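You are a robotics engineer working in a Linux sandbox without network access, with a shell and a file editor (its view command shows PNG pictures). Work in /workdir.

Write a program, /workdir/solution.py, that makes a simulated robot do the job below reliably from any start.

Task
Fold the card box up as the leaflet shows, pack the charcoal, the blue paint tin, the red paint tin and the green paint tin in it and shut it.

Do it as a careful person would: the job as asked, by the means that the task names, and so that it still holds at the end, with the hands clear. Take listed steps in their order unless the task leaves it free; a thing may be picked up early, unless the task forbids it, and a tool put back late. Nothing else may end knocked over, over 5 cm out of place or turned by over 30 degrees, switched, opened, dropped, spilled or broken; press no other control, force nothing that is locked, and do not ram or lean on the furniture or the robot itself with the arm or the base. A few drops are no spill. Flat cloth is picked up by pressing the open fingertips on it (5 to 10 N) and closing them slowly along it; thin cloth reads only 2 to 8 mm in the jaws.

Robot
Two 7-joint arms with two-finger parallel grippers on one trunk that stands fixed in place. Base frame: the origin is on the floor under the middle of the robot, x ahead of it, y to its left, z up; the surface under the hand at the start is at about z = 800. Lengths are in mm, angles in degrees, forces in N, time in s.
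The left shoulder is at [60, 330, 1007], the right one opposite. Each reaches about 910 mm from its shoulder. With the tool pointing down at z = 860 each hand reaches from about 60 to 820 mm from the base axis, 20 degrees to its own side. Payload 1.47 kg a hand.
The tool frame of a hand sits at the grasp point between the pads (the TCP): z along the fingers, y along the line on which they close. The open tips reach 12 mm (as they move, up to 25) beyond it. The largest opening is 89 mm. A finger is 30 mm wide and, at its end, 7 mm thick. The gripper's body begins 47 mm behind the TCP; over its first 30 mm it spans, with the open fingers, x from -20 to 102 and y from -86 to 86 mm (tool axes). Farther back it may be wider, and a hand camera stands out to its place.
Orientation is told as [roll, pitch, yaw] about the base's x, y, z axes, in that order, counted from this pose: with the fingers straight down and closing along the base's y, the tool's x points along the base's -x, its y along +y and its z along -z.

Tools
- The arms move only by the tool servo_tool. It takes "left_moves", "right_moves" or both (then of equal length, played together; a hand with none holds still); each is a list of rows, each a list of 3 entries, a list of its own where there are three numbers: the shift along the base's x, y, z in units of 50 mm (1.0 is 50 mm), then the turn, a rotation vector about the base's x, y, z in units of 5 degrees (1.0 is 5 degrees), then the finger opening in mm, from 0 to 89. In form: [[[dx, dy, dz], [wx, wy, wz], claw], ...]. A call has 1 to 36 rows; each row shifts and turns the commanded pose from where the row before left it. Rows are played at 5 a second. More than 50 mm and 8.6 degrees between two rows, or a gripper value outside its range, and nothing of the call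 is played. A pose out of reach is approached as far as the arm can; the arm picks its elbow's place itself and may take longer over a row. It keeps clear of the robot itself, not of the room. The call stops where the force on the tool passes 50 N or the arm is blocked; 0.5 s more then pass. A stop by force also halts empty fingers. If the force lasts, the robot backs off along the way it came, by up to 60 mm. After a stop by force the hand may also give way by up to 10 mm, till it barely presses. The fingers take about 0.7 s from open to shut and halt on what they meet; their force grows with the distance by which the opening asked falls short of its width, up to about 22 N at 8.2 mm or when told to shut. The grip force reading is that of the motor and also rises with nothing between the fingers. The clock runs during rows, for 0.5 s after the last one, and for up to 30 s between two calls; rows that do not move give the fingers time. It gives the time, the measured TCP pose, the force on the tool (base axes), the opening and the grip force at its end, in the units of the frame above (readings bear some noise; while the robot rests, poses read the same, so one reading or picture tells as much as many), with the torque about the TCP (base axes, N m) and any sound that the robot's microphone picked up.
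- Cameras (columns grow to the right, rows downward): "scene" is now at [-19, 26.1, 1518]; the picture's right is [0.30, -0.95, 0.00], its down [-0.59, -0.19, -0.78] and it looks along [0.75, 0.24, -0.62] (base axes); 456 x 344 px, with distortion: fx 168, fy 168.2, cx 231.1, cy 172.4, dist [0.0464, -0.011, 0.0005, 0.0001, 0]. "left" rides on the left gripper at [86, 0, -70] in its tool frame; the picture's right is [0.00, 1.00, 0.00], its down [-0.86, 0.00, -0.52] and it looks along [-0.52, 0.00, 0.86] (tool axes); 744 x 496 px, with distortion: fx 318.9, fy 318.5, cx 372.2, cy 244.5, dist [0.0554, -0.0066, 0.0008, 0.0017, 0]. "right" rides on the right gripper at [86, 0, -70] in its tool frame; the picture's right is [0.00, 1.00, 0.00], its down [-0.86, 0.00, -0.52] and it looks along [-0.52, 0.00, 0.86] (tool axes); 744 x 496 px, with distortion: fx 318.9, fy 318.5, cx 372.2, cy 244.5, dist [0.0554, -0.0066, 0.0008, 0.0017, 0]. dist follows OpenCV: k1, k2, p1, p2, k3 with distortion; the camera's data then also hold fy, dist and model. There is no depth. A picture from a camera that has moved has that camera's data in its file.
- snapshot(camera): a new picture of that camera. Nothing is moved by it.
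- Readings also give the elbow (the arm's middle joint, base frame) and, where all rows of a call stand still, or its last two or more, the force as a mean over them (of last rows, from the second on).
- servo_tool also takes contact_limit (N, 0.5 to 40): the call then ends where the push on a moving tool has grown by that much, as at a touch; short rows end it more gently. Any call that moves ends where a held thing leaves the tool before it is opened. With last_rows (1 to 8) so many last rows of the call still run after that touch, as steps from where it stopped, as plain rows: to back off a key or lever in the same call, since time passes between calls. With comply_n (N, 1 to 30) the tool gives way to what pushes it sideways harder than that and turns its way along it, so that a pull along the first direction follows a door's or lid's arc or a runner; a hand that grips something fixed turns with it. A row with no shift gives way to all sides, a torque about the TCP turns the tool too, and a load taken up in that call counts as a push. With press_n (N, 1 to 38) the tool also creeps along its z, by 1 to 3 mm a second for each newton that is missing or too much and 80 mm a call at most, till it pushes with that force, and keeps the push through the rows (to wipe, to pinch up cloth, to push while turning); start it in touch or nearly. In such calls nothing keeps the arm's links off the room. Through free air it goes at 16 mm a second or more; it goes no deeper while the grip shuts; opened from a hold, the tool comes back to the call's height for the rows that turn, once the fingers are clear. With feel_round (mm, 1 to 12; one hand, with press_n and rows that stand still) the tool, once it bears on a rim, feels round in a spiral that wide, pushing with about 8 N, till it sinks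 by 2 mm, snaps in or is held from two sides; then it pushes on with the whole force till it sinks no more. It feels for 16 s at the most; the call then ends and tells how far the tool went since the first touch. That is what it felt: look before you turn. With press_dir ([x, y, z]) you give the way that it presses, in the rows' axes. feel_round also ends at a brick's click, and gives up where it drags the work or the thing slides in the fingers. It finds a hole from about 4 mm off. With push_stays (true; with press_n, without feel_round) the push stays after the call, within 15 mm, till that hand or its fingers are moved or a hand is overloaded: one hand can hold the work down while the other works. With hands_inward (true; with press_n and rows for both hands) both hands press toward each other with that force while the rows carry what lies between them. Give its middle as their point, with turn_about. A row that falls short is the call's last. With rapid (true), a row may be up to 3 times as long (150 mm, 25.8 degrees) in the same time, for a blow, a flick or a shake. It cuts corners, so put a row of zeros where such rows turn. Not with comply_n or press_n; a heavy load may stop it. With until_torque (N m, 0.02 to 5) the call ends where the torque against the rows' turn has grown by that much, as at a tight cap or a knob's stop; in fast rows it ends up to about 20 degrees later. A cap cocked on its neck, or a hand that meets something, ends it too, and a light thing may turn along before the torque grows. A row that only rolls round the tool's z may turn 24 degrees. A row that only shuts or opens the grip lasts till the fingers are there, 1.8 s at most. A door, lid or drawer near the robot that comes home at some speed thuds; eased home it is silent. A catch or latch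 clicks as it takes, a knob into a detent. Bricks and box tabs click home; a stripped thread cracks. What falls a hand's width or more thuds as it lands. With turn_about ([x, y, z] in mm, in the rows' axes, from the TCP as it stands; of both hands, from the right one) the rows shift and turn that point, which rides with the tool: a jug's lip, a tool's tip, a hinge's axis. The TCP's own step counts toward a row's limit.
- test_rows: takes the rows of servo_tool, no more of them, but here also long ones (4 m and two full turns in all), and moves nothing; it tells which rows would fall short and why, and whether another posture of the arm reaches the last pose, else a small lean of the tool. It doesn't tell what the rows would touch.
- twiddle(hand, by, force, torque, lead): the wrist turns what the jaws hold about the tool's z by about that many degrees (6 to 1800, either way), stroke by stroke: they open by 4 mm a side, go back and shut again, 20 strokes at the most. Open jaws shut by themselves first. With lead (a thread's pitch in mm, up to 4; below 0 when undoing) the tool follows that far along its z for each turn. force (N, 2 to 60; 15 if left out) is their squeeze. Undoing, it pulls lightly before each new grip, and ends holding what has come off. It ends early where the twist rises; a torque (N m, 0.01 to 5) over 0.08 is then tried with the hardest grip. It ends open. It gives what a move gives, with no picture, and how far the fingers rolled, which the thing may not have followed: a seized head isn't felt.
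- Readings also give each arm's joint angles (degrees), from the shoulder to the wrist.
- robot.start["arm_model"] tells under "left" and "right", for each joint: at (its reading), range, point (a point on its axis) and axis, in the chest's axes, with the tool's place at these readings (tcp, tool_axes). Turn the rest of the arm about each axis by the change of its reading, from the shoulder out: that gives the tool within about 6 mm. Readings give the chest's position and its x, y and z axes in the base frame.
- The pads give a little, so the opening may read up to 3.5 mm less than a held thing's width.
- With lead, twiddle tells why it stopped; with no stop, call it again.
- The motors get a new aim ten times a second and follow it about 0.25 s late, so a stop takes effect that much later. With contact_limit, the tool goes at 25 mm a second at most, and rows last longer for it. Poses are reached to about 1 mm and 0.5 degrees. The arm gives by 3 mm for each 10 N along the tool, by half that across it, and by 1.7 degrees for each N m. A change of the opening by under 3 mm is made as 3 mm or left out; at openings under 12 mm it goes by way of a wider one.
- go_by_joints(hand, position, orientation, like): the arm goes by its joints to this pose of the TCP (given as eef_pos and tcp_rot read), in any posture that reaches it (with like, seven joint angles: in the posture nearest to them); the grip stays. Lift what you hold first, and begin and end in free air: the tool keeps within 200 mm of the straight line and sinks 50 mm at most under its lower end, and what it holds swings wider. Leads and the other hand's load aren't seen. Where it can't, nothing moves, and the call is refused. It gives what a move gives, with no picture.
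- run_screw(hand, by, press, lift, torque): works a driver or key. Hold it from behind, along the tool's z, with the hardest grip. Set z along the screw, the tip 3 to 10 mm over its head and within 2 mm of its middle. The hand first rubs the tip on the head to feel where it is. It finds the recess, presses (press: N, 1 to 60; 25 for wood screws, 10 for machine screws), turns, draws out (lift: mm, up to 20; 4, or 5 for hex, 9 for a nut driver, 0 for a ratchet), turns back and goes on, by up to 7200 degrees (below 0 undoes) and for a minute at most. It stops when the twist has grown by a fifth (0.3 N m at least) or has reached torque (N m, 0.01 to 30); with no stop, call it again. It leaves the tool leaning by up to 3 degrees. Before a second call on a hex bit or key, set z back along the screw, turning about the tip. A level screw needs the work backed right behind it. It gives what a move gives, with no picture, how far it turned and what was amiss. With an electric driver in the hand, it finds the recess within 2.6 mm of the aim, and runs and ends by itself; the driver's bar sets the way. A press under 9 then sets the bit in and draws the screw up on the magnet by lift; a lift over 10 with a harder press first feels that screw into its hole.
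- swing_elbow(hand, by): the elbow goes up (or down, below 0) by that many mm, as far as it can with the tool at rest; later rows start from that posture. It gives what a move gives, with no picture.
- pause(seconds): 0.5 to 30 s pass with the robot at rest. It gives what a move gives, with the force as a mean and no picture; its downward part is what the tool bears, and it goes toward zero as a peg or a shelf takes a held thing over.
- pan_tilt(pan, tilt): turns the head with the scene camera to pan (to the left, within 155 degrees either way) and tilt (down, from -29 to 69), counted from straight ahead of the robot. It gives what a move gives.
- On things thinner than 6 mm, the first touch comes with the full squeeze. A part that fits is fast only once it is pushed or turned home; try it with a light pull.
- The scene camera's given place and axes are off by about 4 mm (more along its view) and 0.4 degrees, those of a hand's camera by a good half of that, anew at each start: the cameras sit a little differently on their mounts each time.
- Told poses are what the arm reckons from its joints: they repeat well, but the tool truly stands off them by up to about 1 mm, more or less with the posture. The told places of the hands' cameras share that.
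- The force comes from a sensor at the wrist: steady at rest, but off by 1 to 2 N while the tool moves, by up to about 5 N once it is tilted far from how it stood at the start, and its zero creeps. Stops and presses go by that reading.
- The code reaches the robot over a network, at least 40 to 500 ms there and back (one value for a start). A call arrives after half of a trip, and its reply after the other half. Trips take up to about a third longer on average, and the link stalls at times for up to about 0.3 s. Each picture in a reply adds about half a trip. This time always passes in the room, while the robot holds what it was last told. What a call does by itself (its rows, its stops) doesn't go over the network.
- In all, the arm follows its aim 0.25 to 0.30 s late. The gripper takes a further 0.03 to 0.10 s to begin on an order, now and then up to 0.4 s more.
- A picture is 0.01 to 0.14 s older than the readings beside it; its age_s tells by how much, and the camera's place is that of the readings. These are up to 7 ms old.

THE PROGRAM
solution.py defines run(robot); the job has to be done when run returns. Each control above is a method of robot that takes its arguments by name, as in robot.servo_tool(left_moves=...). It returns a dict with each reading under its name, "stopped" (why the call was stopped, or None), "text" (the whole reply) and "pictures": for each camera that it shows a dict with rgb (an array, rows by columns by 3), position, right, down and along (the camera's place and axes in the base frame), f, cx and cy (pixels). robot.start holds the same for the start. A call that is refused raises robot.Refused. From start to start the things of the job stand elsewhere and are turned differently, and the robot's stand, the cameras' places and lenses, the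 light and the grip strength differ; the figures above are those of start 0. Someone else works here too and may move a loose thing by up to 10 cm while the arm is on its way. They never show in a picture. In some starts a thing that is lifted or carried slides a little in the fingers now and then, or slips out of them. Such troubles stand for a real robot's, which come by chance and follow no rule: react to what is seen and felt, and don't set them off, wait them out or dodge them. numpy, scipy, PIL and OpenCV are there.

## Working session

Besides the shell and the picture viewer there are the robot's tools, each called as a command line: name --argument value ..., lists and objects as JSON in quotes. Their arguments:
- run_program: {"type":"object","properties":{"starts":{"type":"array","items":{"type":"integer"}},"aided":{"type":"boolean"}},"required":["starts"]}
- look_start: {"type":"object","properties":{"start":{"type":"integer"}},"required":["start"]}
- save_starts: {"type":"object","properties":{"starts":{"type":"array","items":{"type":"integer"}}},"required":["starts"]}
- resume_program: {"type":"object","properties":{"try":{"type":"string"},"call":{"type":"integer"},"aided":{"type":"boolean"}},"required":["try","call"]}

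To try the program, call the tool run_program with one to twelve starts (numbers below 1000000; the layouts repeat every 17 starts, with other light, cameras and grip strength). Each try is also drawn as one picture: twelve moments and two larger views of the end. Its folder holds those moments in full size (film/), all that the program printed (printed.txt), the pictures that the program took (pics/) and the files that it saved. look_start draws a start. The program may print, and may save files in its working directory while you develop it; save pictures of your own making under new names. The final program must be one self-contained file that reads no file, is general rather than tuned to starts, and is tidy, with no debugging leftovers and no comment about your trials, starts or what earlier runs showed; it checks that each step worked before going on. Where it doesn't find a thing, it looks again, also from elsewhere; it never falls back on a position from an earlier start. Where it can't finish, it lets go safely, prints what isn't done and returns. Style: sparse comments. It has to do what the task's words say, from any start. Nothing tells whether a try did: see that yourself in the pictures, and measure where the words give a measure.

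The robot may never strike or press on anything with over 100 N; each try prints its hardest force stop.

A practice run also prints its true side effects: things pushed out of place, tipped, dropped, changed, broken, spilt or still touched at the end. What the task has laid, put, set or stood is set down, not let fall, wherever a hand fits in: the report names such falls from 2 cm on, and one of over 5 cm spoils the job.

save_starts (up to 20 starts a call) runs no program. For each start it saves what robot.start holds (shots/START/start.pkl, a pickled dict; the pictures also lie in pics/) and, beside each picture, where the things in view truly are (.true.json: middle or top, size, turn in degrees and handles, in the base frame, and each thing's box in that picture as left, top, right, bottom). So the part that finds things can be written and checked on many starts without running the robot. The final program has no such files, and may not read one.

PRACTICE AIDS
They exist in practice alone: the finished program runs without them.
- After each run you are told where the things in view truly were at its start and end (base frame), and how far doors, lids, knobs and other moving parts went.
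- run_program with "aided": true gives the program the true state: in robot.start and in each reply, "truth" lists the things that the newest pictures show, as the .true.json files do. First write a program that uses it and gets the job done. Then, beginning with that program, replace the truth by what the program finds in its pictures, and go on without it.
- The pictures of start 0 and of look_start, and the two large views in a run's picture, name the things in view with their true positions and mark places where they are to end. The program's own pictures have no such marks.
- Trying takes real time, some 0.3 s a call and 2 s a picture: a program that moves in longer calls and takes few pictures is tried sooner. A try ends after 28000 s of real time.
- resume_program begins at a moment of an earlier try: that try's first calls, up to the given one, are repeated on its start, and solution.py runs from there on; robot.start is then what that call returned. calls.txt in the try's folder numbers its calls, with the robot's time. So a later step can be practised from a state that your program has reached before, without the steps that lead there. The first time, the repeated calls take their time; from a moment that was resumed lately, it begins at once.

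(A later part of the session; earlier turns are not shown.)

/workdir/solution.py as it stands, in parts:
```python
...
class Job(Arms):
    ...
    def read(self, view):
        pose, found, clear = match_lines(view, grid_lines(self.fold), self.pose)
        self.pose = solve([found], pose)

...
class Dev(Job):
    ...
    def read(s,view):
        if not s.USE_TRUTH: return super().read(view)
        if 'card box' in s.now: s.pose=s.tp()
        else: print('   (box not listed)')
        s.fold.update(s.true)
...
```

```bash
cd /workdir; cat src/e_fold.py src/f_pack.py
```

```text
    def crack(self, hand, hinge, out, length, R, push, top=62):
        """Presses the fingertips against a flat panel's free edge and carries it up. Gives how far out the edge lay."""
        out_base = rot(Z, self.pose[2]) @ out
        beside = lambda z: self.at(hand, hinge + out * (length + 14) + Z * z, R)
        self.fly(hand, beside(110), 130)
        self.path(hand, [beside(30), beside(6)], step=25)
        rest = self.force(hand)
        self.shift(hand, -Z * 12, contact_limit=2, step=1.5)
        p = self.aim[hand][0] - Z * 1.2
        self.path(hand, [(p, None, None), (p - out_base * 9, None, None)], step=3)
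        for _ in range(7):
            felt = self.force(hand) - rest
            missing = push - felt @ out_base + 0.3 * max(felt[2], 0)
            if missing < 1.5:
                break
            self.shift(hand, -out_base * np.clip(missing / 1.5, 1, 5) + Z * min(0, felt[2] - 1) * 0.1, step=2)
        error = (self.fingertips(hand) - hinge) @ out - 7 - length
        preload = (self.measured(hand)[0] - self.aim[hand][0]) @ out_base
        if missing < 5 and abs(error) < 14:
            way = []
            for t in np.arange(4, top + 1, 4):
                r = length - np.interp(t, [0, 15, top], [preload, max(preload, 7), 5])
                way.append(self.at(hand, hinge + out * (error + r * cos(t) + 1.5 * sin(t) + 7) + Z * (1.5 + r * sin(t) - 1.5 * cos(t)), R))
            self.path(hand, way)
            self.wait(3)
        else:
            error = 0
        self.shift(hand, out_base * 45 + Z * 3, step=12)
        return error

    def overfold(self, hand, hinge, out, length, R, top):
        """Sweeps a half-raised panel far past upright and dwells, as the crease springs back."""
        r, k = length - 9, length / 51
        point = lambda d, z: self.at(hand, hinge + out * (d + 7) + Z * z, R)
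        arc = lambda t, r=r: point(r * cos(t) + 1.5 * sin(t), 1.5 + r * sin(t) - 1.5 * cos(t))
        if self.measured(hand)[0][2] > TABLE + 80:
            self.fly(hand, point(length + 15, 110), 130)
        self.path(hand, [point(length + 15, 30), point(length + 11, 5), point(length + 1, 5)], step=15)
        rest = self.force(hand)
        sweep = [point(45.5 * k, 11 * k), point(33.5 * k, 22 * k), point(18.5 * k, 32 * k)]
        self.path(hand, sweep + [arc(t, np.interp(t, [90, 130], [r - 3, r])) for t in np.arange(90, min(top, 139), 6)], step=6)
        for t in np.r_[144:top:6, top]:
            self.path(hand, [arc(t)])
            if (self.force(hand) - rest)[2] > 22:
                break
        self.wait(7)
        self.path(hand, [arc(a) for a in np.arange(t - 15, 89, -15)] + [point(length - 5, r), point(length - 5, 110)], step=20)

    def fold_panel(self, name, hinge, out, length, top):
        hand, R, hinge = 'left', tool(Y if out[0] else X), np.array(hinge, float)
        if self.fold[name] < 40:
            hinge += out * np.clip(self.crack(hand, hinge - Y * 29 * abs(out[0]), out, length, R, 14), -4, 4)
        self.overfold(hand, hinge, out, length, R, top)
        self.fold[name] = 0.65 * (top - 12)
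        self.look(hand, max(20, hinge[1] - 30))

    def fold_side(self, name):
        e = int(name[-1] + '1')
        self.bring(self.edge + 167 if e < 0 else self.work_x)
        self.hold('right', 0, -40, 20)
        self.fold_panel(name, (e * 91.5, 15, 0), X * e, 51, 162)
        return self.fold[name] > 68

    def fold_ear(self, name, top=146):
        """One finger backs the side wall while the other swings the ear in."""
        ex, ey = EARS[name]
        hand = 'right' if name == 'ear--' else 'left'
        if hand == 'right':
            self.hold('left', 0, 55, -30)
        elif ey < 0:
            self.hold('right', -50, -112, 20, Y)
        else:
            self.hold('right', 0, -40, 20)
        R = tool(Y * ey)
        off = -ex * np.sign(R[0, 1]) / 2

        def swing(t, z=14, out=0):
            inner = np.interp(t, [90, 130], [95, 91.5]) - 38 * sin(t) + np.interp(t, [70, 100], [8, 0]) + out
            g = np.interp(t, [0, 90, 130], [150, 113, 93]) + out - inner
            y = 93 + 38 * cos(t) + np.interp(t, [0, 90], [-8, 1.5])
            return self.at(hand, [ex * inner, ey * y, z], R, g, off * g)
        beside = lambda z: self.at(hand, [ex * 146, ey * 103, z], R)
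        self.fly(hand, beside(110), 130)
        self.path(hand, [beside(40), beside(14)], step=25)
        self.path(hand, [swing(0, 14, 12)] + [swing(t) for t in np.r_[0:top:10, top]], step=9)
        self.wait(8)
        self.path(hand, [swing(t) for t in np.arange(140, 59, -10)] + [swing(60, 110)], step=20)
        self.fold[name] = 88
        self.look(hand, 20 if hand == 'left' else -30)
        return self.fold[name] > 76

    def take_end(self, hand, hinge_y, length):
        """Pinches the half-raised end panel of the blank upright, as a handle."""
        e, R = np.sign(hinge_y), tool(X)
        pad = lambda d, z, g: self.at(hand, [0, hinge_y + e * d, z], R, g, -e * g / 2, True)
        k = length / 51
        self.path(hand, [pad(length + 10, 70, 75), pad(length + 6, 40, 75), pad(length + 2, 7, 72)], step=15)
        self.path(hand, [pad(45 * k, 7, 66), pad(33 * k, 17 * k, 58), pad(21 * k, 24 * k, 48), pad(9, 24 * k, 30),
                         pad(2.5, 22 * k, 10), pad(0, 22 * k, 0)] + [(None, None, 0)] * 3, step=5)
        return self.width(hand) > 1.2

    def raise_front(self):
        """Raises the front wall by its end, then creases the narrow wall top with the pads as a splint on the fold beside it."""
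        hand, R = 'right', tool(X)
        pad = lambda y, z, g: self.at(hand, [0, y, z], R, g, g / 2, True)
        self.hold('left', 0, 55, -30)
        error = self.crack(hand, -Y * 138.8, -Y, 51, R, 11, 68)
        self.pose[:2] -= heading(self.pose[2] + 90)[:2] * np.clip(error, -6, 6)
        raised = self.take_end(hand, -138.8, 51)
        if raised:
            self.path(hand, [pad(-81.5 - 56.5 * cos(a), 22 + 54 * sin(a), 0) for a in np.arange(5, 86, 5)])
            self.path(hand, [pad(-88, 77, 30)] * 2 + [pad(-112, 68, 50), pad(-112, 46, 50), pad(-98, 52, 46), pad(-85, 53, 40)], step=9)
            self.path(hand, [pad(-85, 53, g) for g in (30, 20, 10, 0, 0, 0)])
            raised = self.width(hand) > 1.2
        if raised:
            arc = [pad(-81.5 - 51 * cos(a), 3 + 51 * sin(a), 0) for a in np.arange(0, 81, 5)]
            self.path(hand, arc[::-1])
            self.wait(3)
            self.path(hand, arc)
            self.wait(2)
            self.path(hand, [pad(-115, 60, 40), pad(-135, 72, 70), pad(-140, 125, 70)], step=15)
            self.fold.update(front=38, top=25, inner=15)
        else:
            self.grip(hand, 60)
            self.shift(hand, Z * 110)
        self.look(hand, -30)
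        return raised

    def roll_front(self):
        """Stands the front wall up and rolls the inner wall over the ears; the leaning palm presses its tabs into the slots."""
        hand = 'right'
        tilted = lambda y, z, tilt: self.at(hand, [0, y, z], tool(X, tilt, Y), 44, 22, True)

        def jaws(inner, outer, z, lean=0):
            return self.at(hand, [lean * 0.55, (inner + outer) / 2, z + 15 * sin(lean)], tool(X, lean, X), inner - outer, 0, True)

        def rolled(a, t, r):
            u = lambda b: np.array([-cos(b), sin(b)])
            b = a + t
            y, z = [-81.5, 1.5] + 51 * u(a) + 6.3 * u(a + t / 2) + r * u(b) - 1.5 * u(b + 90)
            y -= np.interp(b, [170, 190], [7, 0])
            return jaws(y, min(y, np.interp(b, [195, 220], [-94, -84])) if a >= 90 else y, z)
        self.hold('left', 0, 55, -30)
        if self.fold['top'] + self.fold['inner'] < 75:
            self.fly(hand, jaws(-178, -178, 130), 140)
            self.path(hand, [jaws(-175, -175, 55)], step=25)
            self.path(hand, [rolled(a, 30, 30) for a in np.arange(30, 91, 5)], step=10)
            self.path(hand, [rolled(90, t, np.interp(t, [30, 60], [30, 35])) for t in np.arange(35, 131, 5)])
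        else:
            self.fly(hand, tilted(-170, 110, 40), 140)
            self.path(hand, [tilted(-170, 25, 40)] + [tilted(-83.5 - 44 * cos(a), 1.5 + 44 * sin(a), 40) for a in range(30, 91, 10)], step=15)
            self.path(hand, [tilted(-83.5, 45, 0), jaws(-46, -84, 32)], step=5)
        self.sounds = ''
        squeeze = ((-49, 22), (-51, 12), (-54, 6), (-58, 6), (-62, 8), (-66, 9), (-70, 11), (-73, 13), (-77, 14), (-77, 14))
        self.path(hand, [jaws(y, -83.5, z) for y, z in squeeze for _ in (0, 1)], step=5)
        self.path(hand, [jaws(-71, -84, 14)] * 2 + [jaws(-71, -84, 12, 45)], step=5, turn=5)
        for z in (7, 4, 1, -2):
            self.path(hand, [jaws(-71, -84, z, 45)], step=2)
            if self.force(hand)[2] > 16:
                break
        self.path(hand, [jaws(-78.5, -78.5, z, 45)] * 3)
        self.path(hand, [jaws(-70, -87, z, 45)] * 6)
        self.path(hand, [jaws(-58, -98, 14, 45)] * 2 + [jaws(-58, -98, 90, 45)], step=20)
        self.path(hand, [jaws(-77, -77, 95), jaws(-77, -77, 60)], step=20)
        for z in (53, 48, 44, 41):
            self.path(hand, [jaws(-77, -77, z)], step=2)
            if self.force(hand)[2] > 20:
                break
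        latched = self.sounds.count('click') >= 2
        if latched:
            self.fold.update({'front': 90, 'top': 85, 'inner': 94, 'side+': 90, 'side-': 90, 'ear+-': 90, 'ear--': 90})
        else:
            self.fold.update(front=50, top=45, inner=60)
        self.look(hand, -30)
        return latched

    def draw_tray(self, x):
        """Draws the box by its front wall as near to the right arm as the board lets it."""
        hand, room = 'right', [[dx, -102, 0] for dx in (-80, -40, 0, 40, 80)]
        pinch = lambda z, g: self.at(hand, [0, -78, z], tool(X), g, 0, True)
        self.park('left')
        self.let_go(hand)
        self.look(hand)
        self.fly(hand, pinch(110, 34), 130)
        self.path(hand, [pinch(33, 34)], step=25)
        self.holding[hand] = 'wall'
        self.path(hand, [pinch(33, 0)] * 4)
        if 6 < self.width(hand) < 14:
            start, way = self.pose.copy(), []
            for k in np.linspace(0, 1, 9)[1:]:
                dx, y, yaw = start + np.r_[x - start[0], 50 - start[1], -wrap(start[2])] * k
                self.pose = np.array([dx, max(y, self.clear_of_board(dx, yaw, room)), yaw])
                way.append(pinch(33, 0))
            self.path(hand, way, step=12)
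        self.let_go(hand)
        self.look(hand)
        return abs(self.pose[0] - x) < 10 and abs(wrap(self.pose[2])) < 4

    def raise_back(self):
        """Stands the back wall and the lid up by the flap, then lays them back, so that the wings can be folded on the bench."""
        hand, R = 'left', tool(X)
        pad = lambda y, z, g: self.at(hand, [0, y, z], R, g, -g / 2, True)
        if self.fold['flap'] < 25:
            self.hold('right', 0, 168, 200, X, 40)
            self.crack(hand, Y * 285.5, Y, 41, R, 14, 68)
            self.fold['flap'] = 35
        self.hold('right', 0, 45, 170)
        self.fly(hand, pad(336, 110, 75), 130)
        raised = self.take_end(hand, 285.5, 41)
        if raised:
            arc = [pad(81.5 + 203 * cos(a), 17.7 + 203 * sin(a), 0) for a in np.arange(0, 93, 4)]
            self.path(hand, arc)
            raised = self.width(hand) > 1.2
            self.path(hand, arc[::-1] if raised else [pad(305, 240, 0)])
            self.wait(5)
            self.path(hand, [pad(305, 18, 40), pad(330, 20, 70)] if raised else [pad(330, 240, 70)], step=15)
            self.fold.update(flap=50, back=3)
        self.shift(hand, Z * 100)
        self.look(hand, 170)
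        return raised

    def fold_wing(self, name):
        e = int(name[-1] + '1')
        self.hold('right', 0, 168, 200, X, 40)
        self.fold_panel(name, (e * 87, 232, 0), X * e, 41, 151)
        return self.fold[name] > 78

    def fold_flap(self):
        """The flap is left short of upright: its spring against the front wall is what keeps the lid shut."""
        self.hold('right', 0, 168, 200, X, 40)
        self.fold_panel('flap', (0, 285.5, 0), Y, 41, 123)
        return self.fold['flap'] > 60

    def raise_lid(self):
        """Stands the lid up by a wing while the right hand holds a side wall, and lets it lean back."""
        hand, R, Q = 'left', tool(-Y, 40, -Y), tool(Y, 45, Y)

        def grasp(a, g, back=0):
            turn = rot(X, a)
            return self.at(hand, np.array([0, 81.5, 1.5]) + turn @ (np.array([-86.5, 142, 16]) - R[:, 2] * back), turn @ R, g)
        self.fly('right', self.at('right', [91.5, -40, 110], Q, 30), 150)
        self.path('right', [self.at('right', [91.5, -10, z], Q, g) for z, g in ((70, 30), (33, 30), (33, 0), (33, 0), (33, 0))], step=20)
        self.holding['right'] = 'wall'
        self.fly(hand, grasp(0, 34, 130), 150)
        self.path(hand, [grasp(0, 34), grasp(0, 0)] + [(None, None, 0)] * 3, step=20)
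        raised, a = self.width(hand) > 1.2, 0
        if raised:
            self.path(hand, [grasp(a, 0) for a in np.arange(4, 89, 4)])
            self.wait(7)
            raised, a = self.width(hand) > 1.2, 40
            self.path(hand, [grasp(a, 0) for a in np.arange(82, 39, -6)])
            self.fold['back'] = 38
        self.path(hand, [grasp(a, 34)] * 2 + [grasp(a, 34, 110)], step=15)
        self.park(hand)
        self.let_go('right')
        self.look('right')
        return raised

    def pick(self, name, goods):
        """Takes a thing off the bench. Gives the lean of the tool, which has to be kept for setting it down."""
        hand, (spot, along), width = 'right', goods[name], GOODS[name][0]
        away = bearing(spot - SHOULDER[hand])
        others = [p + heading(a or 0) * k for n, (p, a) in goods.items() if n != name for k in ([0] if a is None else range(-40, 41, 20))]

        def cost(camera):
            pads = [spot + heading(camera + 90) * e * (width / 2 + 17) + heading(camera) * k for e in (1, -1) for k in (-12, 0, 12)]
            gap = min([np.linalg.norm((pad - other)[:2]) for pad in pads for other in others], default=99)
            return abs(wrap(camera - away)) + 30 * max(0, 38 - gap)
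        camera = heading(min(away + np.arange(-90, 90, 10) if along is None else (along, along + 180), key=cost))
        seat, pads = place(self.pose, [*GOODS[name][1], 8]), Z * tip(width)
        for lean in range(0, 26, 2):
            R, Q = tool(camera, lean, camera), rot(Z, self.pose[2]) @ tool(X, lean, X)
            if max(stretch(hand, spot + Z * 40 - R @ pads, R), stretch(hand, seat - Q @ pads, Q)) < 634:
                break
        else:
            lean = 0
        over = lambda z, g: (*within_reach(hand, spot + Z * (z + 15 * sin(lean)), tool(camera, lean, camera), pads), g)
        self.fly(hand, over(90, width + 22), 130)
        self.path(hand, [over(25, width + 22), over(3.5, width + 22)], step=25)
        self.grip(hand, width - 5)
        self.shift(hand, Z * 32, step=12)
        return lean

    def put(self, name, lean):
        hand, (width, seat) = 'right', GOODS[name]
        R = tool(X, lean, X)
        over = lambda x, y, z: self.at(hand, [x, y, z + 15 * sin(lean)], R, width)[:2] + (width - 5,)
        self.fly(hand, over(seat[0], -135, 48))
        self.path(hand, [over(seat[0], -125, 70), over(*seat, 70), over(*seat, 18)], step=18)
        self.shift(hand, -Z * 18, contact_limit=3, step=2)
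        self.grip(hand, width + 6, 2)
        self.shift(hand, Z * 100, step=25)

    def pack(self, name):
        goods = self.find_goods(name)
        self.put(name, self.pick(name, goods))
        self.look('right')
        return self.packed(name)

    def shut(self):
        """The left hand swings the lid over from behind; the right one steadies the box and tucks the flap in."""
        R, Q = tool(-Y, 55, -Y), tool(Y, 50, Y)

        def behind(back, lid, r=120):
            u = lambda a: np.array([0, cos(a), sin(a)])
            clear = 1.5 + 15 * abs(sin(back + lid + 55))
            return self.at('left', np.array([0, 81.5, 1.5]) + 51 * u(back) + r * u(back + lid) - clear * u(back + lid + 90), R)
        front = lambda y, z, g=0: self.at('right', [0, y, z], Q, g)
        self.fly('right', front(-140, 90, 60), 150)
        self.path('right', [front(-110, 32, 60), front(-92, 27, 60)], step=12)
        self.fly('left', self.at('left', [0, 380, 170], R), 230)
        self.path('left', [self.at('left', [0, y, z], R) for y, z in ((350, 50), (320, 24), (262, 24))], step=20)
        self.path('left', [behind(a, 0, np.interp(a, [20, 60], [140, 125])) for a in np.arange(20, 86, 5)], step=18)
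        self.path('left', [behind(90, 0, 50), behind(90, 20, 48)], step=12)
        self.wait(4)
        if self.path('left', [behind(90, b, np.interp(b, [20, 64], [48, 62])) for b in np.arange(24, 69, 4)], contact_limit=14):
            raise Blocked('a wing does not go in')
        self.path('right', [front(-125, 32, 60), front(-125, 76), front(-95, 76), front(-85, 70), front(-77.5, 68)], step=8)
        self.path('left', [behind(90, b, 62) for b in range(70, 83, 2)])
        self.st('in')
        self.path('right', [front(-90, 68)], step=1.5)
        self.path('right', [front(-120, 75), front(-120, 32, 60), front(-92, 27, 60)], step=15)
        self.st('stop')
        rest = self.force('left')
        self.path('left', [behind(90, 82, 100), behind(90, 84, 135), behind(90, 90, 135)], step=10)
        for b in (92, 94, 96, 98):
            self.path('left', [behind(90, b, 135)], step=6)
            if np.linalg.norm(self.force('left') - rest) > 9:
                break
        self.st('pressed')
        self.wait(15)
        self.shift('left', Z * 20, step=4)
        self.shift('left', Z * 90)
        self.path('right', [front(-140, 60, 60), front(-170, 140, 60)])
        self.park('right')
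        self.fold.update(back=88, lid=92, flap=87)
        self.look('left', 0)
        self.look('right', 0) if self.park('left') is None else 0
        return self.fold['lid'] > 85

    def step(self, what, action, *arguments):
        for _ in range(3):
            try:
                if action(*arguments):
                    return
            except Blocked as trouble:
                print(f'{what}: {trouble}')
                self.back_off()
        raise Failed(what)

    def back_off(self):
        for hand in SHOULDER:
            self.aim[hand], self.holding[hand] = self.measured(hand), 'loose'
            self.let_go(hand)
        self.park('right')
        self.look('left')

    def build(self):
        self.work_x = np.clip(440, self.edge + 105, self.edge + 140)
        self.bring(self.edge + 167)
        self.park('left')
        self.calibrate('right', (70, 0, -80), (0, -60, 0))
        self.park('right')
        for name in ('side-', 'side+'):
            self.step('fold up the sides', self.fold_side, name)
        for name in ('ear-+', 'ear++', 'ear+-', 'ear--'):
            self.step('fold in the ears', self.fold_ear, name)
        self.step('raise the front wall', self.raise_front)
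        self.step('roll the inner wall into its slots', self.roll_front)
        self.step('draw the box nearer', self.draw_tray, self.edge + 155)
        self.step('raise the back wall', self.raise_back)
        for name in ('wing-', 'wing+'):
            self.step('fold the wings', self.fold_wing, name)
        self.step('fold the flap', self.fold_flap)
        self.step('draw the box nearer', self.draw_tray, np.clip(470, self.edge + 110, self.edge + 155))
        self.step('stand the lid up', self.raise_lid)
        for name in GOODS:
            self.step('pack', self.pack, name)
        self.step('shut the lid', self.shut)
        self.park('right')
```

```bash
cd /workdir; cat dev/aid.py dev/m.py dev/t1.py dev/data.py dev/v3.py dev/sheet.py dev/mk.sh
```

```text
import pickle, sys, traceback
np.set_printoptions(precision=1, suppress=True, linewidth=200)
NAMES={'left side':'side-','right side':'side+','left front ear':'ear--','right front ear':'ear+-','left back ear':'ear-+','right back ear':'ear++','front wall':'front','wall top':'top','inner wall':'inner','back wall':'back','lid':'lid','left lid wing':'wing-','right lid wing':'wing+','lid flap':'flap'}
class Dev(Job):
    USE_TRUTH=True; SHOW=('lid','back','flap','wing-','wing+','front','top','inner')
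    def __init__(s,robot):
        s.th={}; s.now={}; s.true={}; s.log=[]; s.n=0; s.last={}
        super().__init__(robot); s.note(robot.start); s.n=0
    def note(s,r):
        super().note(r); s.n+=1
        if 'truth' in r:
            s.now={t['name']:t for t in r['truth']}; s.th.update(s.now)
            for n,t in s.now.items():
                if n[9:] in NAMES: s.true[NAMES[n[9:]]]=t['now']
        if r.get('stopped') and 'as was asked' not in r['stopped']: print('   STOPPED:',str(r['stopped'])[:100])
        for l in r['text'].split('\n'):
            if 'reach' in l or 'heard' in l or 'clear of' in l: print('   !!',s.n,l[:160])
        return r
    def tp(s):
        t=s.th.get('card box'); return None if t is None else np.array([*t['centre'][:2],t['yaw']],float)
    def say(s,tag):
        ch={k:round(v) for k,v in s.true.items() if abs(v-s.last.get(k,0))>1.5}; s.last.update({k:s.true[k] for k in ch})
        e='' if s.pose is None or s.tp() is None else np.r_[(s.pose-s.tp())[:2],wrap(s.pose[2]-s.tp()[2])]
        print(f"{s.n:3d} {s.state['time_s']:4.0f}s",tag,s.tp(),'err',e,' '.join(f'{k}={v}' for k,v in ch.items()))
    def snap(s,c):
        v=super().snap(c)
        s.log.append(dict(n=s.n,cam=c,pic={k:x for k,x in v.data.items() if k!='rgb'},mount=v.mount.copy(),true=dict(s.true),now=s.now,th=dict(s.th),pose=None if s.pose is None else s.pose.copy(),fold=dict(s.fold),state={k:x for k,x in s.state.items() if k not in('pictures','truth','arm_model')}))
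        return v
    def read(s,view):
        if not s.USE_TRUTH: return super().read(view)
        if 'card box' in s.now: s.pose=s.tp()
        else: print('   (box not listed)')
        s.fold.update(s.true)
    def find_goods(s,name):
        c=s.board.mean(0); s.view('right',[*c,809],0,330,89)
        out={}
        for n in GOODS:
            t=s.th[n if n=='charcoal' else n+' paint tin']; out[n]=(np.array([*t['centre'][:2],t['foot_top_z'][0]]),t['yaw'] if n=='charcoal' else None)
        if name!='charcoal':
            v=s.view('right',out[name][0],0,230,89)
        return out
    def packed(s,name):
        p=s.local(s.th[name if name=='charcoal' else name+' paint tin']['centre']); print('    packed',name,p); return np.linalg.norm(p[:2]-GOODS[name][1])<12 and p[2]<16
    def st(s,t):
        s.snap('scene'); print('  ',t,' '.join(f"{NAMES[n[9:]]}={x['now']:.0f}" for n,x in s.now.items() if NAMES.get(n[9:]) in s.SHOW),s.tp(),s.force('left'),s.force('right'),s.fingertips('right'),round(s.width('right'),1))
    def resume(s,edge,board=None):
        s.edge=edge; s.work_x=np.clip(440,edge+105,edge+140); s.pose=s.tp(); s.fold.update(s.true); t=s.th.get('goods board') or board and dict(centre=board,yaw=board[2])
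        if t: s.board=place([*t['centre'][:2],t['yaw']],[[75,140,0],[-75,140,0],[-75,-140,0],[75,-140,0]])[:,:2]
def traced(name):
    f=getattr(Job,name)
    def g(s,*a,**k):
        r=f(s,*a,**k); s.say(name+' '+' '.join(str(x) for x in a[:2] if isinstance(x,(str,int)))+(f' -> {r:.1f}' if isinstance(r,float) else ' FALSE' if r is not None and not r else '')); return r
    setattr(Dev,name,g)
for n in TRACE: traced(n)
def run(robot):
    out=sys.stdout; sys.stdout=open('trace.txt','w')
    s=Dev(robot)
    try: main(s)
    except Exception: traceback.print_exc(file=sys.stdout); s.say('end')
    sys.stdout.close(); sys.stdout=out; print(*[l[:110] for l in open('trace.txt') if any(k in l for k in ('FALSE','STOPPED','Failed','Error','reach',' shut '))][-8:],sep='')
    pickle.dump(s.log,open('log.pkl','wb'))
TRACE='survey calibrate slide crack fold_side fold_ear raise_front roll_front draw_tray raise_back fold_wing fold_flap raise_lid pack shut'.split()
def main(s):
    s.survey(); s.build(); print(s.mount)
TRACE=[]
def main(s):
    s.snap('scene'); s.resume(470); s.pose=np.array([624.,50,0]); s.SHOW=('flap','lid','back'); s.holding['right']=(0,45)
    old=s.path
    def path(hand,way,*a,**k):
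        if len(way)==17:
            for i in range(0,17,2):
                old(hand,way[i:i+2]); s.st(f'{i}'); print('       L',s.fingertips('left'),s.local(s.aim['left'][0]))
        else: return old(hand,way,*a,**k)
    s.path=path
    print(s.crack('left',Y*285.5,Y,41,tool(X),14,68)); s.st('end')
import glob,pickle,cv2,numpy as np,sys
G={}
exec(''.join(open(f).read() for f in sorted(glob.glob('/workdir/src/[a-d]*.py'))),G)
globals().update({k:v for k,v in G.items() if not k.startswith('__')})
np.set_printoptions(precision=1, suppress=True, linewidth=200)
def load(run):
    d=glob.glob(f'/workdir/runs/{run}*')[0]; L=pickle.load(open(d+'/log.pkl','rb')); fs=sorted(glob.glob(d+'/pics/*.png'))[-len(L):]
    for i,(e,f) in enumerate(zip(L,fs)):
        assert f.endswith(e['cam']+'.png')
        e['file']=f; e['i']=i; t=e['th'].get('card box'); e['tp']=t and np.array([*t['centre'][:2],t['yaw']],float)
        e['tf']=dict(dict.fromkeys(HINGES,0.),**e['true'])
    return L
def getview(e,mount=None):
    return View(dict(e['pic'],rgb=cv2.imread(e['file'])[...,::-1]),e['mount'] if mount is None else mount)
def draw(v,pose,lines,col,im,s=2):
    for l in lines:
        p=v.project(place(pose,l))*s+(s-1)/2; cv2.line(im,tuple(np.round(p[0]*16).astype(int)),tuple(np.round(p[1]*16).astype(int)),col,1,cv2.LINE_AA,4)
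def canvas(v,s=2): return cv2.resize(v.rgb[...,::-1].astype(np.uint8),None,fx=s,fy=s,interpolation=cv2.INTER_CUBIC)
import sys; sys.path.insert(0,'dev')
from data import *
L=load(sys.argv[1]); ims=[]
for i in eval(sys.argv[2]):
    e=L[i]; v=getview(e); im=canvas(v); P=panels(e['tf']); print(i,e['tp'],{k:round(x) for k,x in e['tf'].items() if abs(x)>2})
    pt=lambda n,a,b,c=0: P[n][0]+P[n][1]*a+P[n][2]*b+P[n][3]*c
    ls=[]
    for s in '+-':
        ls+=[[pt('side'+s,a,51),pt('side'+s,a+10,51)] for a in (-78,-5,68)]+[[pt('wing'+s,a,41),pt('wing'+s,a+10,41)] for a in (52,119)]
    for n in EARS: ls+=[[pt(n,51,a),pt(n,51,a+8)] for a in (0,25,50)]
    for n,b,w in (('front',0,89),('top',0,89),('inner',0,89),('inner',48,88),('back',0,88),('lid',0,87),('flap',0,84),('flap',41,70)):
        ls+=[[pt(n,a,b),pt(n,a+10,b)] for a in (-w,-5,w-10)]
    draw(v,e['tp'],np.array(ls),(255,255,0),im); ims.append(im[:620])
cv2.imwrite('dev/s.png',np.vstack(ims))
import sys,glob,cv2,numpy as np
run=glob.glob(f'runs/{sys.argv[1]}*')[0]; fs=sorted(glob.glob(run+'/pics/*.png'))[3:]
idx=eval(sys.argv[2]); sc=float(sys.argv[3]) if len(sys.argv)>3 else 0.6
ims=[]
for i in idx:
    im=cv2.resize(cv2.imread(fs[i]),(int(744*sc),int(496*sc)),interpolation=cv2.INTER_AREA); cv2.putText(im,f'{i%len(fs)} '+fs[i].split('/')[-1][:-4],(5,15),0,.5,(0,255,255),1); ims.append(im)
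n=int(1500//(744*sc))
while len(ims)%n: ims.append(ims[0]*0)
cv2.imwrite('dev/s.png',np.vstack([np.hstack(ims[k:k+n]) for k in range(0,len(ims),n)]))
cd /workdir; cat src/[a-f]_*.py dev/${1:-m}.py dev/aid.py > solution.py
```

```bash
cd /workdir; ls runs | tail -30; nproc; cat runs/059_start3/trace.txt | cut -c1-170 | head -90
```

```text
052_start13
053_start16
054_start16
055_start16
056_start16
057_start16
058_start16
059_start10
059_start3
059_start6
059_start8
060_start6
061_start6
062_start3
063_start6
064_start6
065_start6
066_start6
067_start6
068_start6
069_start6
070_start6
071_start6
072_start8
073_start6
074_start10
075_start10
076_start6
077_start3
078_start3
2
 10   23s calibrate left [604. 293. 170.] err [-0.6  0.4  0.1] 
 20   37s survey  [604. 293. 170.] err [-0.6  0.4  0.1] 
 32   66s slide  [598. 186. 116.] err [0. 0. 0.] 
 45   95s slide  [609. 173.  70.] err [0. 0. 0.] 
 57  125s slide  [641. 169.  16.] err [0. 0. 0.] 
 69  149s slide  [639. 171.  -1.] err [0. 0. 0.] 
 76  164s calibrate right [639. 171.  -1.] err [-0.9 -0.1  0.1] 
 91  197s crack left -> -1.9 [643. 171.  -1.] err [-3.  1.  0.] side-=27
101  221s fold_side side- [644. 171.  -1.] err [0. 0. 0.] ear-+=-34 side-=92 ear--=-34
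110  237s slide  [587. 168.  -4.] err [0. 0. 0.] 
122  259s slide  [578. 171.   1.] err [0. 0. 0.] 
137  291s crack left -> -3.5 [578. 173.   1.] err [1. 0. 0.] side+=30
147  316s fold_side side+ [578. 173.   1.] err [0. 0. 0.] ear++=-14 side+=74 ear+-=-14
154  341s fold_ear ear-+ [578. 173.   1.] err [0. 0. 0.] ear-+=88 side-=90
161  367s fold_ear ear++ [578. 173.   1.] err [0. 0. 0.] ear++=88 side+=86
175  409s fold_ear ear+- [576. 170.   1.] err [0. 0. 0.] ear+-=88
189  450s fold_ear ear-- [575. 167.   1.] err [0. 0. 0.] ear--=87
199  470s crack right -> -3.3 [576. 168.   1.] err [-1. -1.  0.] top=20 inner=5
206  488s raise_front  [575. 169.   1.] err [0. 0. 0.] front=41 top=29
   !! 216 heard: click, click
219  516s roll_front  [575. 168.   1.] err [0. 0. 0.] side+=90 front=90 top=81 inner=98 ear--=90
231  537s draw_tray  [622.  49.   0.] err [0. 0. 0.] 
   STOPPED: stopped in row 17 (right hand): the force on the tool passed its limit at 50 N (the readings are fro
raise the back wall: stopped in row 17 (right hand): the force on the tool passed its limit at 50 N (the readings are from after the stop); the commanded pose is now the 
268  607s crack left -> 6.2 [628.  49.   0.] err [0. 0. 0.] flap=34 lid=2
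277  635s raise_back  [628.  50.   0.] err [0. 0. 0.] flap=50 lid=0 back=2
293  669s crack left -> 0.2 [625.  48.   0.] err [-1.  0.  0.] wing-=24
302  692s fold_wing wing- [625.  48.   0.] err [0. 0. 0.] wing-=87
   !! 310 left hand out of reach, approached as far as the arm can: row 4 (row 4: the arm is stretched; short by 13.0 mm and 0.0 degrees)
310  711s crack left -> 0.6 [625.  48.   0.] err [0. 0. 0.] wing+=28
319  733s fold_wing wing+ [625.  48.   0.] err [0. 0. 0.] wing+=86
327  754s fold_flap  [625.  48.   0.] err [0. 0. 0.] flap=73
339  775s draw_tray  [579.  52.   0.] err [0. 0. 0.] back=4
353  819s raise_lid  [579.  51.   0.] err [0. 0. 0.] lid=-2 back=38
    packed charcoal [-1. 46. 13.]
366  843s pack charcoal [579.  51.   0.] err [0. 0. 0.] 
    packed blue [ 52. -23.  13.]
381  866s pack blue [579.  51.   0.] err [0. 0. 0.] 
    packed red [  1. -21.  13.]
396  887s pack red [579.  51.   0.] err [0. 0. 0.] 
    packed green [-52. -22.  13.]
411  908s pack green [579.  51.   0.] err [0. 0. 0.] 
   in flap=106 lid=74 back=90 wing+=88 [580.  49.   0.] [-2.7  4.2 10.6] [-0.5 -4.3 -0.5]
   stop flap=96 lid=81 back=90 wing-=88 [580.  50.   0.] [ 1.3 -0.6  1.3] [-0.9 -3.2 -0.4]
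   pressed flap=88 lid=92 wing+=88 wing-=88 [580.  53.   0.] [-3.6  1.9 13.3] [-0.5 -0.5 -0.9]
441  990s shut  [581.  53.   0.] err [0. 0. 0.] wing+=88 ear++=90 flap=87 lid=92 back=88
{'left': array([-1.7, -0.4, -1.3,  0. ,  0.2,  0.2]), 'right': array([ 3. , -0.1, -2.1,  0. , -0.4,  0.1])}
```

```bash
cd /workdir; sh dev/mk.sh m; python3 -c "import ast;ast.parse(open('solution.py').read())"
```

```text
(no output)
```

run_program --starts '[1,7,10]' --aided true

```text
start 1: the program ran to its end; ended at 856 s after 394 calls; force stops 0; side effects: none; picture: runs/079_start1/film.png
truly, at the start (base frame, mm): card box middle [581.0, 206.0, 801.0], turned -36.0 degrees; charcoal middle [666.0, -78.0, 819.0], turned -170.0 degrees; card box inside top [582.0, 208.0, 803.0], turned -36.0 degrees; blue paint tin middle [725.0, -272.0, 819.0], turned 177.0 degrees; red paint tin middle [648.0, -219.0, 819.0], turned -168.0 degrees; green paint tin middle [710.0, -149.0, 819.0], turned -153.0 degrees; card box left front ear middle [423.0, 189.0, 801.0], turned to -0.0 degrees (shut 90.0, open 0.0); card box inner wall middle [483.0, 74.0, 801.0], turned to -0.0 degrees (shut 90.0, open 0.0); card box wall top middle [500.0, 97.0, 801.0], turned to -0.0 degrees (shut 90.0, open 0.0); card box front wall middle [517.0, 120.0, 801.0], turned to -0.0 degrees (shut 90.0, open 0.0); card box left side middle [486.0, 276.0, 801.0], turned to 0.0 degrees (shut 90.0, open 0.0); goods board middle [678.0, -177.0, 804.0], turned -173.0 degrees; card box right front ear middle [611.0, 50.0, 801.0], turned to -0.0 degrees (shut 90.0, open 0.0); card box right side middle [675.0, 137.0, 801.0], turned to 0.0 degrees (shut 90.0, open 0.0); card box left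 back ear middle [550.0, 362.0, 801.0], turned to 0.0 degrees (shut 90.0, open 0.0); card box back wall middle [644.0, 293.0, 801.0], turned to -0.0 degrees (shut 90.0, open 0.0)
truly, at the end (base frame, mm): card box middle [532.0, 60.0, 801.0], turned 0.0 degrees; card box inside top [532.0, 62.0, 803.0], turned 0.0 degrees; tube tray middle [510.0, -600.0, 815.0], turned 90.0 degrees; card box back wall middle [532.0, 143.0, 827.0], turned to 87.5 degrees (shut 90.0, open 0.0); card box left lid wing middle [444.0, 64.0, 832.0], turned to 88.0 degrees (shut 90.0, open 0.0); card box right back ear middle [594.0, 139.0, 827.0], turned to 89.5 degrees (shut 90.0, open 0.0); card box left side middle [440.0, 60.0, 827.0], turned to 89.9 degrees (shut 90.0, open 0.0); card box lid middle [532.0, 67.0, 851.0], turned to 93.2 degrees (shut 90.0, open 0.0); card box wall top middle [532.0, -18.0, 853.0], turned to 85.0 degrees (shut 90.0, open 0.0); goods board middle [678.0, -177.0, 804.0], turned -173.0 degrees; card box front wall middle [532.0, -22.0, 827.0], turned to 89.5 degrees (shut 90.0, open 0.0); card box inner wall middle [532.0, -15.0, 828.0], turned to 94.1 degrees (shut 90.0, open 0.0); card box lid flap middle [532.0, -10.0, 829.0], turned to 86.5 degrees (shut 90.0, open 0.0)
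truly, parts that move: card box left front ear turns from 90 (shut) to 0 (open) degrees: -0 at the start, -60.8 to 149.2 on the way, 89.6 at the end; card box inner wall turns from 90 (shut) to 0 (open) degrees: -0 at the start, -1 to 109.1 on the way, 94.1 at the end; card box wall top turns from 90 (shut) to 0 (open) degrees: -0 at the start, -0.1 to 86.8 on the way, 85 at the end; card box front wall turns from 90 (shut) to 0 (open) degrees: -0 at the start, -0.1 to 90.6 on the way, 89.5 at the end; card box left side turns from 90 (shut) to 0 (open) degrees: 0 at the start, 0 to 155.4 on the way, 89.9 at the end; card box right front ear turns from 90 (shut) to 0 (open) degrees: -0 at the start, -31 to 142 on the way, 89.6 at the end; card box right side turns from 90 (shut) to 0 (open) degrees: 0 at the start, 0 to 147.6 on the way, 90.1 at the end; card box left back ear turns from 90 (shut) to 0 (open) degrees: 0 at the start, -60.8 to 147.3 on the way, 89.5 at the end
393  854s shut  [532.  60.   0.] err [0. 0. 0.] inner=94 top=85 ear-+=90 back=88 lid=93 flap=86

start 7: the program ran to its end; ended at 989 s after 386 calls; force stops 0; side effects: none; picture: runs/079_start7/film.png
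truly, at the start (base frame, mm): card box middle [478.0, 206.0, 801.0], turned -5.0 degrees; charcoal middle [447.0, -234.0, 819.0], turned 3.0 degrees; card box inside top [478.0, 208.0, 803.0], turned -5.0 degrees; blue paint tin middle [411.0, -34.0, 819.0], turned -10.0 degrees; red paint tin middle [481.0, -96.0, 819.0], turned 5.0 degrees; green paint tin middle [412.0, -158.0, 819.0], turned 20.0 degrees; goods board middle [446.0, -134.0, 804.0], turned 0.0 degrees; card box left front ear middle [351.0, 110.0, 801.0], turned to -0.0 degrees (shut 90.0, open 0.0); card box left side middle [361.0, 217.0, 801.0], turned to 0.0 degrees (shut 90.0, open 0.0); card box front wall middle [468.0, 100.0, 801.0], turned to -0.0 degrees (shut 90.0, open 0.0); rinsing jar middle [620.0, -320.0, 850.0], turned 90.0 degrees; card box wall top middle [465.0, 71.0, 801.0], turned to -0.0 degrees (shut 90.0, open 0.0); card box inner wall middle [463.0, 43.0, 801.0], turned to -0.0 degrees (shut 90.0, open 0.0); card box left back ear middle [371.0, 323.0, 801.0], turned to 0.0 degrees (shut 90.0, open 0.0); card box back wall middle [487.0, 313.0, 801.0], turned to -0.0 degrees (shut 90.0, open 0.0); card box right front ear middle [584.0, 89.0, 801.0], turned to -0.0 degrees (shut 90.0, open 0.0)
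truly, at the end (base frame, mm): card box middle [426.0, 109.0, 801.0], turned 0.0 degrees; tube tray middle [360.0, -500.0, 815.0], turned 90.0 degrees; goods board middle [446.0, -134.0, 804.0], turned 0.0 degrees; rinsing jar middle [620.0, -320.0, 850.0], turned 90.0 degrees; card box back wall middle [426.0, 192.0, 827.0], turned to 87.5 degrees (shut 90.0, open 0.0); paint tube middle [456.0, -543.0, 812.0], turned 84.0 degrees; card box right back ear middle [489.0, 188.0, 827.0], turned to 89.5 degrees (shut 90.0, open 0.0); paint tube middle [504.0, -543.0, 812.0], turned 95.0 degrees; paint tube middle [552.0, -543.0, 812.0], turned 84.0 degrees; card box lid middle [426.0, 117.0, 852.0], turned to 92.8 degrees (shut 90.0, open 0.0); card box left lid wing middle [338.0, 114.0, 832.0], turned to 88.2 degrees (shut 90.0, open 0.0); card box wall top middle [425.0, 31.0, 853.0], turned to 80.2 degrees (shut 90.0, open 0.0); paint tube middle [601.0, -543.0, 812.0], turned 96.0 degrees; card box left side middle [334.0, 110.0, 827.0], turned to 89.5 degrees (shut 90.0, open 0.0); card box front wall middle [425.0, 28.0, 827.0], turned to 89.5 degrees (shut 90.0, open 0.0); card box inner wall middle [425.0, 35.0, 829.0], turned to 98.9 degrees (shut 90.0, open 0.0)
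truly, parts that move: card box left front ear turns from 90 (shut) to 0 (open) degrees: -0 at the start, -65.7 to 147.5 on the way, 89.6 at the end; card box left side turns from 90 (shut) to 0 (open) degrees: 0 at the start, 0 to 156.9 on the way, 89.5 at the end; card box front wall turns from 90 (shut) to 0 (open) degrees: -0 at the start, -0.1 to 90.6 on the way, 89.5 at the end; card box wall top turns from 90 (shut) to 0 (open) degrees: -0 at the start, -0 to 82.5 on the way, 80.2 at the end; card box inner wall turns from 90 (shut) to 0 (open) degrees: -0 at the start, -1.3 to 110.1 on the way, 98.9 at the end; card box left back ear turns from 90 (shut) to 0 (open) degrees: 0 at the start, -65.7 to 148.2 on the way, 89.4 at the end; card box back wall turns from 90 (shut) to 0 (open) degrees: -0 at the start, -0 to 90.5 on the way, 87.5 at the end; card box right front ear turns from 90 (shut) to 0 (open) degrees: -0 at the start, -46.2 to 148 on the way, 89.6 at the end
   STOPPED: stopped in row 20 (right hand): the held thing left the tool; the commanded pose is now the measur385  984s shut  [426. 109.   0.] err [0. 0. 0.] ear-+=89 back=88 lid=93 ear++=90 flap=87

start 10: the program ran to its end; ended at 911 s after 423 calls; force stops 0; side effects: none; picture: runs/079_start10/film.png
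truly, at the start (base frame, mm): card box middle [665.0, 99.0, 801.0], turned 27.0 degrees; charcoal middle [672.0, -372.0, 819.0], turned 2.0 degrees; card box inside top [664.0, 100.0, 803.0], turned 27.0 degrees; blue paint tin middle [642.0, -171.0, 819.0], turned -11.0 degrees; red paint tin middle [711.0, -235.0, 819.0], turned 4.0 degrees; green paint tin middle [639.0, -295.0, 819.0], turned 19.0 degrees; goods board middle [675.0, -272.0, 804.0], turned -1.0 degrees; card box left back ear middle [512.0, 140.0, 801.0], turned to 0.0 degrees (shut 90.0, open 0.0); card box left side middle [560.0, 45.0, 801.0], turned to 0.0 degrees (shut 90.0, open 0.0); card box left lid wing middle [473.0, 239.0, 801.0], turned to 0.0 degrees (shut 90.0, open 0.0); card box left front ear middle [610.0, -50.0, 801.0], turned to -0.0 degrees (shut 90.0, open 0.0); tube tray middle [560.0, -650.0, 815.0], turned 90.0 degrees
truly, at the end (base frame, mm): card box middle [582.0, 53.0, 801.0], turned 0.0 degrees; card box inside top [582.0, 55.0, 803.0], turned 0.0 degrees; card box back wall middle [581.0, 135.0, 827.0], turned to 88.7 degrees (shut 90.0, open 0.0); goods board middle [675.0, -272.0, 804.0], turned -2.0 degrees; card box left lid wing middle [494.0, 56.0, 831.0], turned to 88.0 degrees (shut 90.0, open 0.0); card box left side middle [490.0, 52.0, 827.0], turned to 89.9 degrees (shut 90.0, open 0.0); tube tray middle [560.0, -650.0, 815.0], turned 90.0 degrees; card box right back ear middle [644.0, 131.0, 827.0], turned to 89.5 degrees (shut 90.0, open 0.0); card box lid middle [582.0, 59.0, 850.0], turned to 92.9 degrees (shut 90.0, open 0.0); card box wall top middle [582.0, -26.0, 853.0], turned to 84.5 degrees (shut 90.0, open 0.0)
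truly, parts that move: card box left back ear turns from 90 (shut) to 0 (open) degrees: 0 at the start, -66.4 to 146.5 on the way, 89.5 at the end; card box left side turns from 90 (shut) to 0 (open) degrees: 0 at the start, 0 to 157.2 on the way, 89.9 at the end; card box left lid wing turns from 90 (shut) to 0 (open) degrees: 0 at the start, 0 to 143.9 on the way, 88 at the end; card box left front ear turns from 90 (shut) to 0 (open) degrees: -0 at the start, -66.5 to 147.1 on the way, 89.6 at the end; card box lid flap turns from 90 (shut) to 0 (open) degrees: 0 at the start, -5.2 to 121.4 on the way, 87.1 at the end; card box lid turns from 90 (shut) to 0 (open) degrees: -0 at the start, -0.2 to 92.9 on the way, 92.9 at the end; card box back wall turns from 90 (shut) to 0 (open) degrees: -0 at the start, -0 to 90.5 on the way, 88.7 at the end; card box right lid wing turns from 90 (shut) to 0 (open) degrees: 0 at the start, 0 to 145.8 on the way, 88 at the end
   !! 275 left hand out of reach, approached as far as the arm can: row 4 (row 4: the arm is stretched; short    STOPPED: stopped in row 3 (right hand): the held thing left the tool; the commanded pose is now the measure346  761s pack blue FALSE [581.  51.   0.] err [0. 0. 0.] 
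421  906s shut  [582.  53.   0.] err [0. 0. 0.] ear-+=90 wing-=88 flap=87 lid=93 back=89 wing+=88 ear++=90
```

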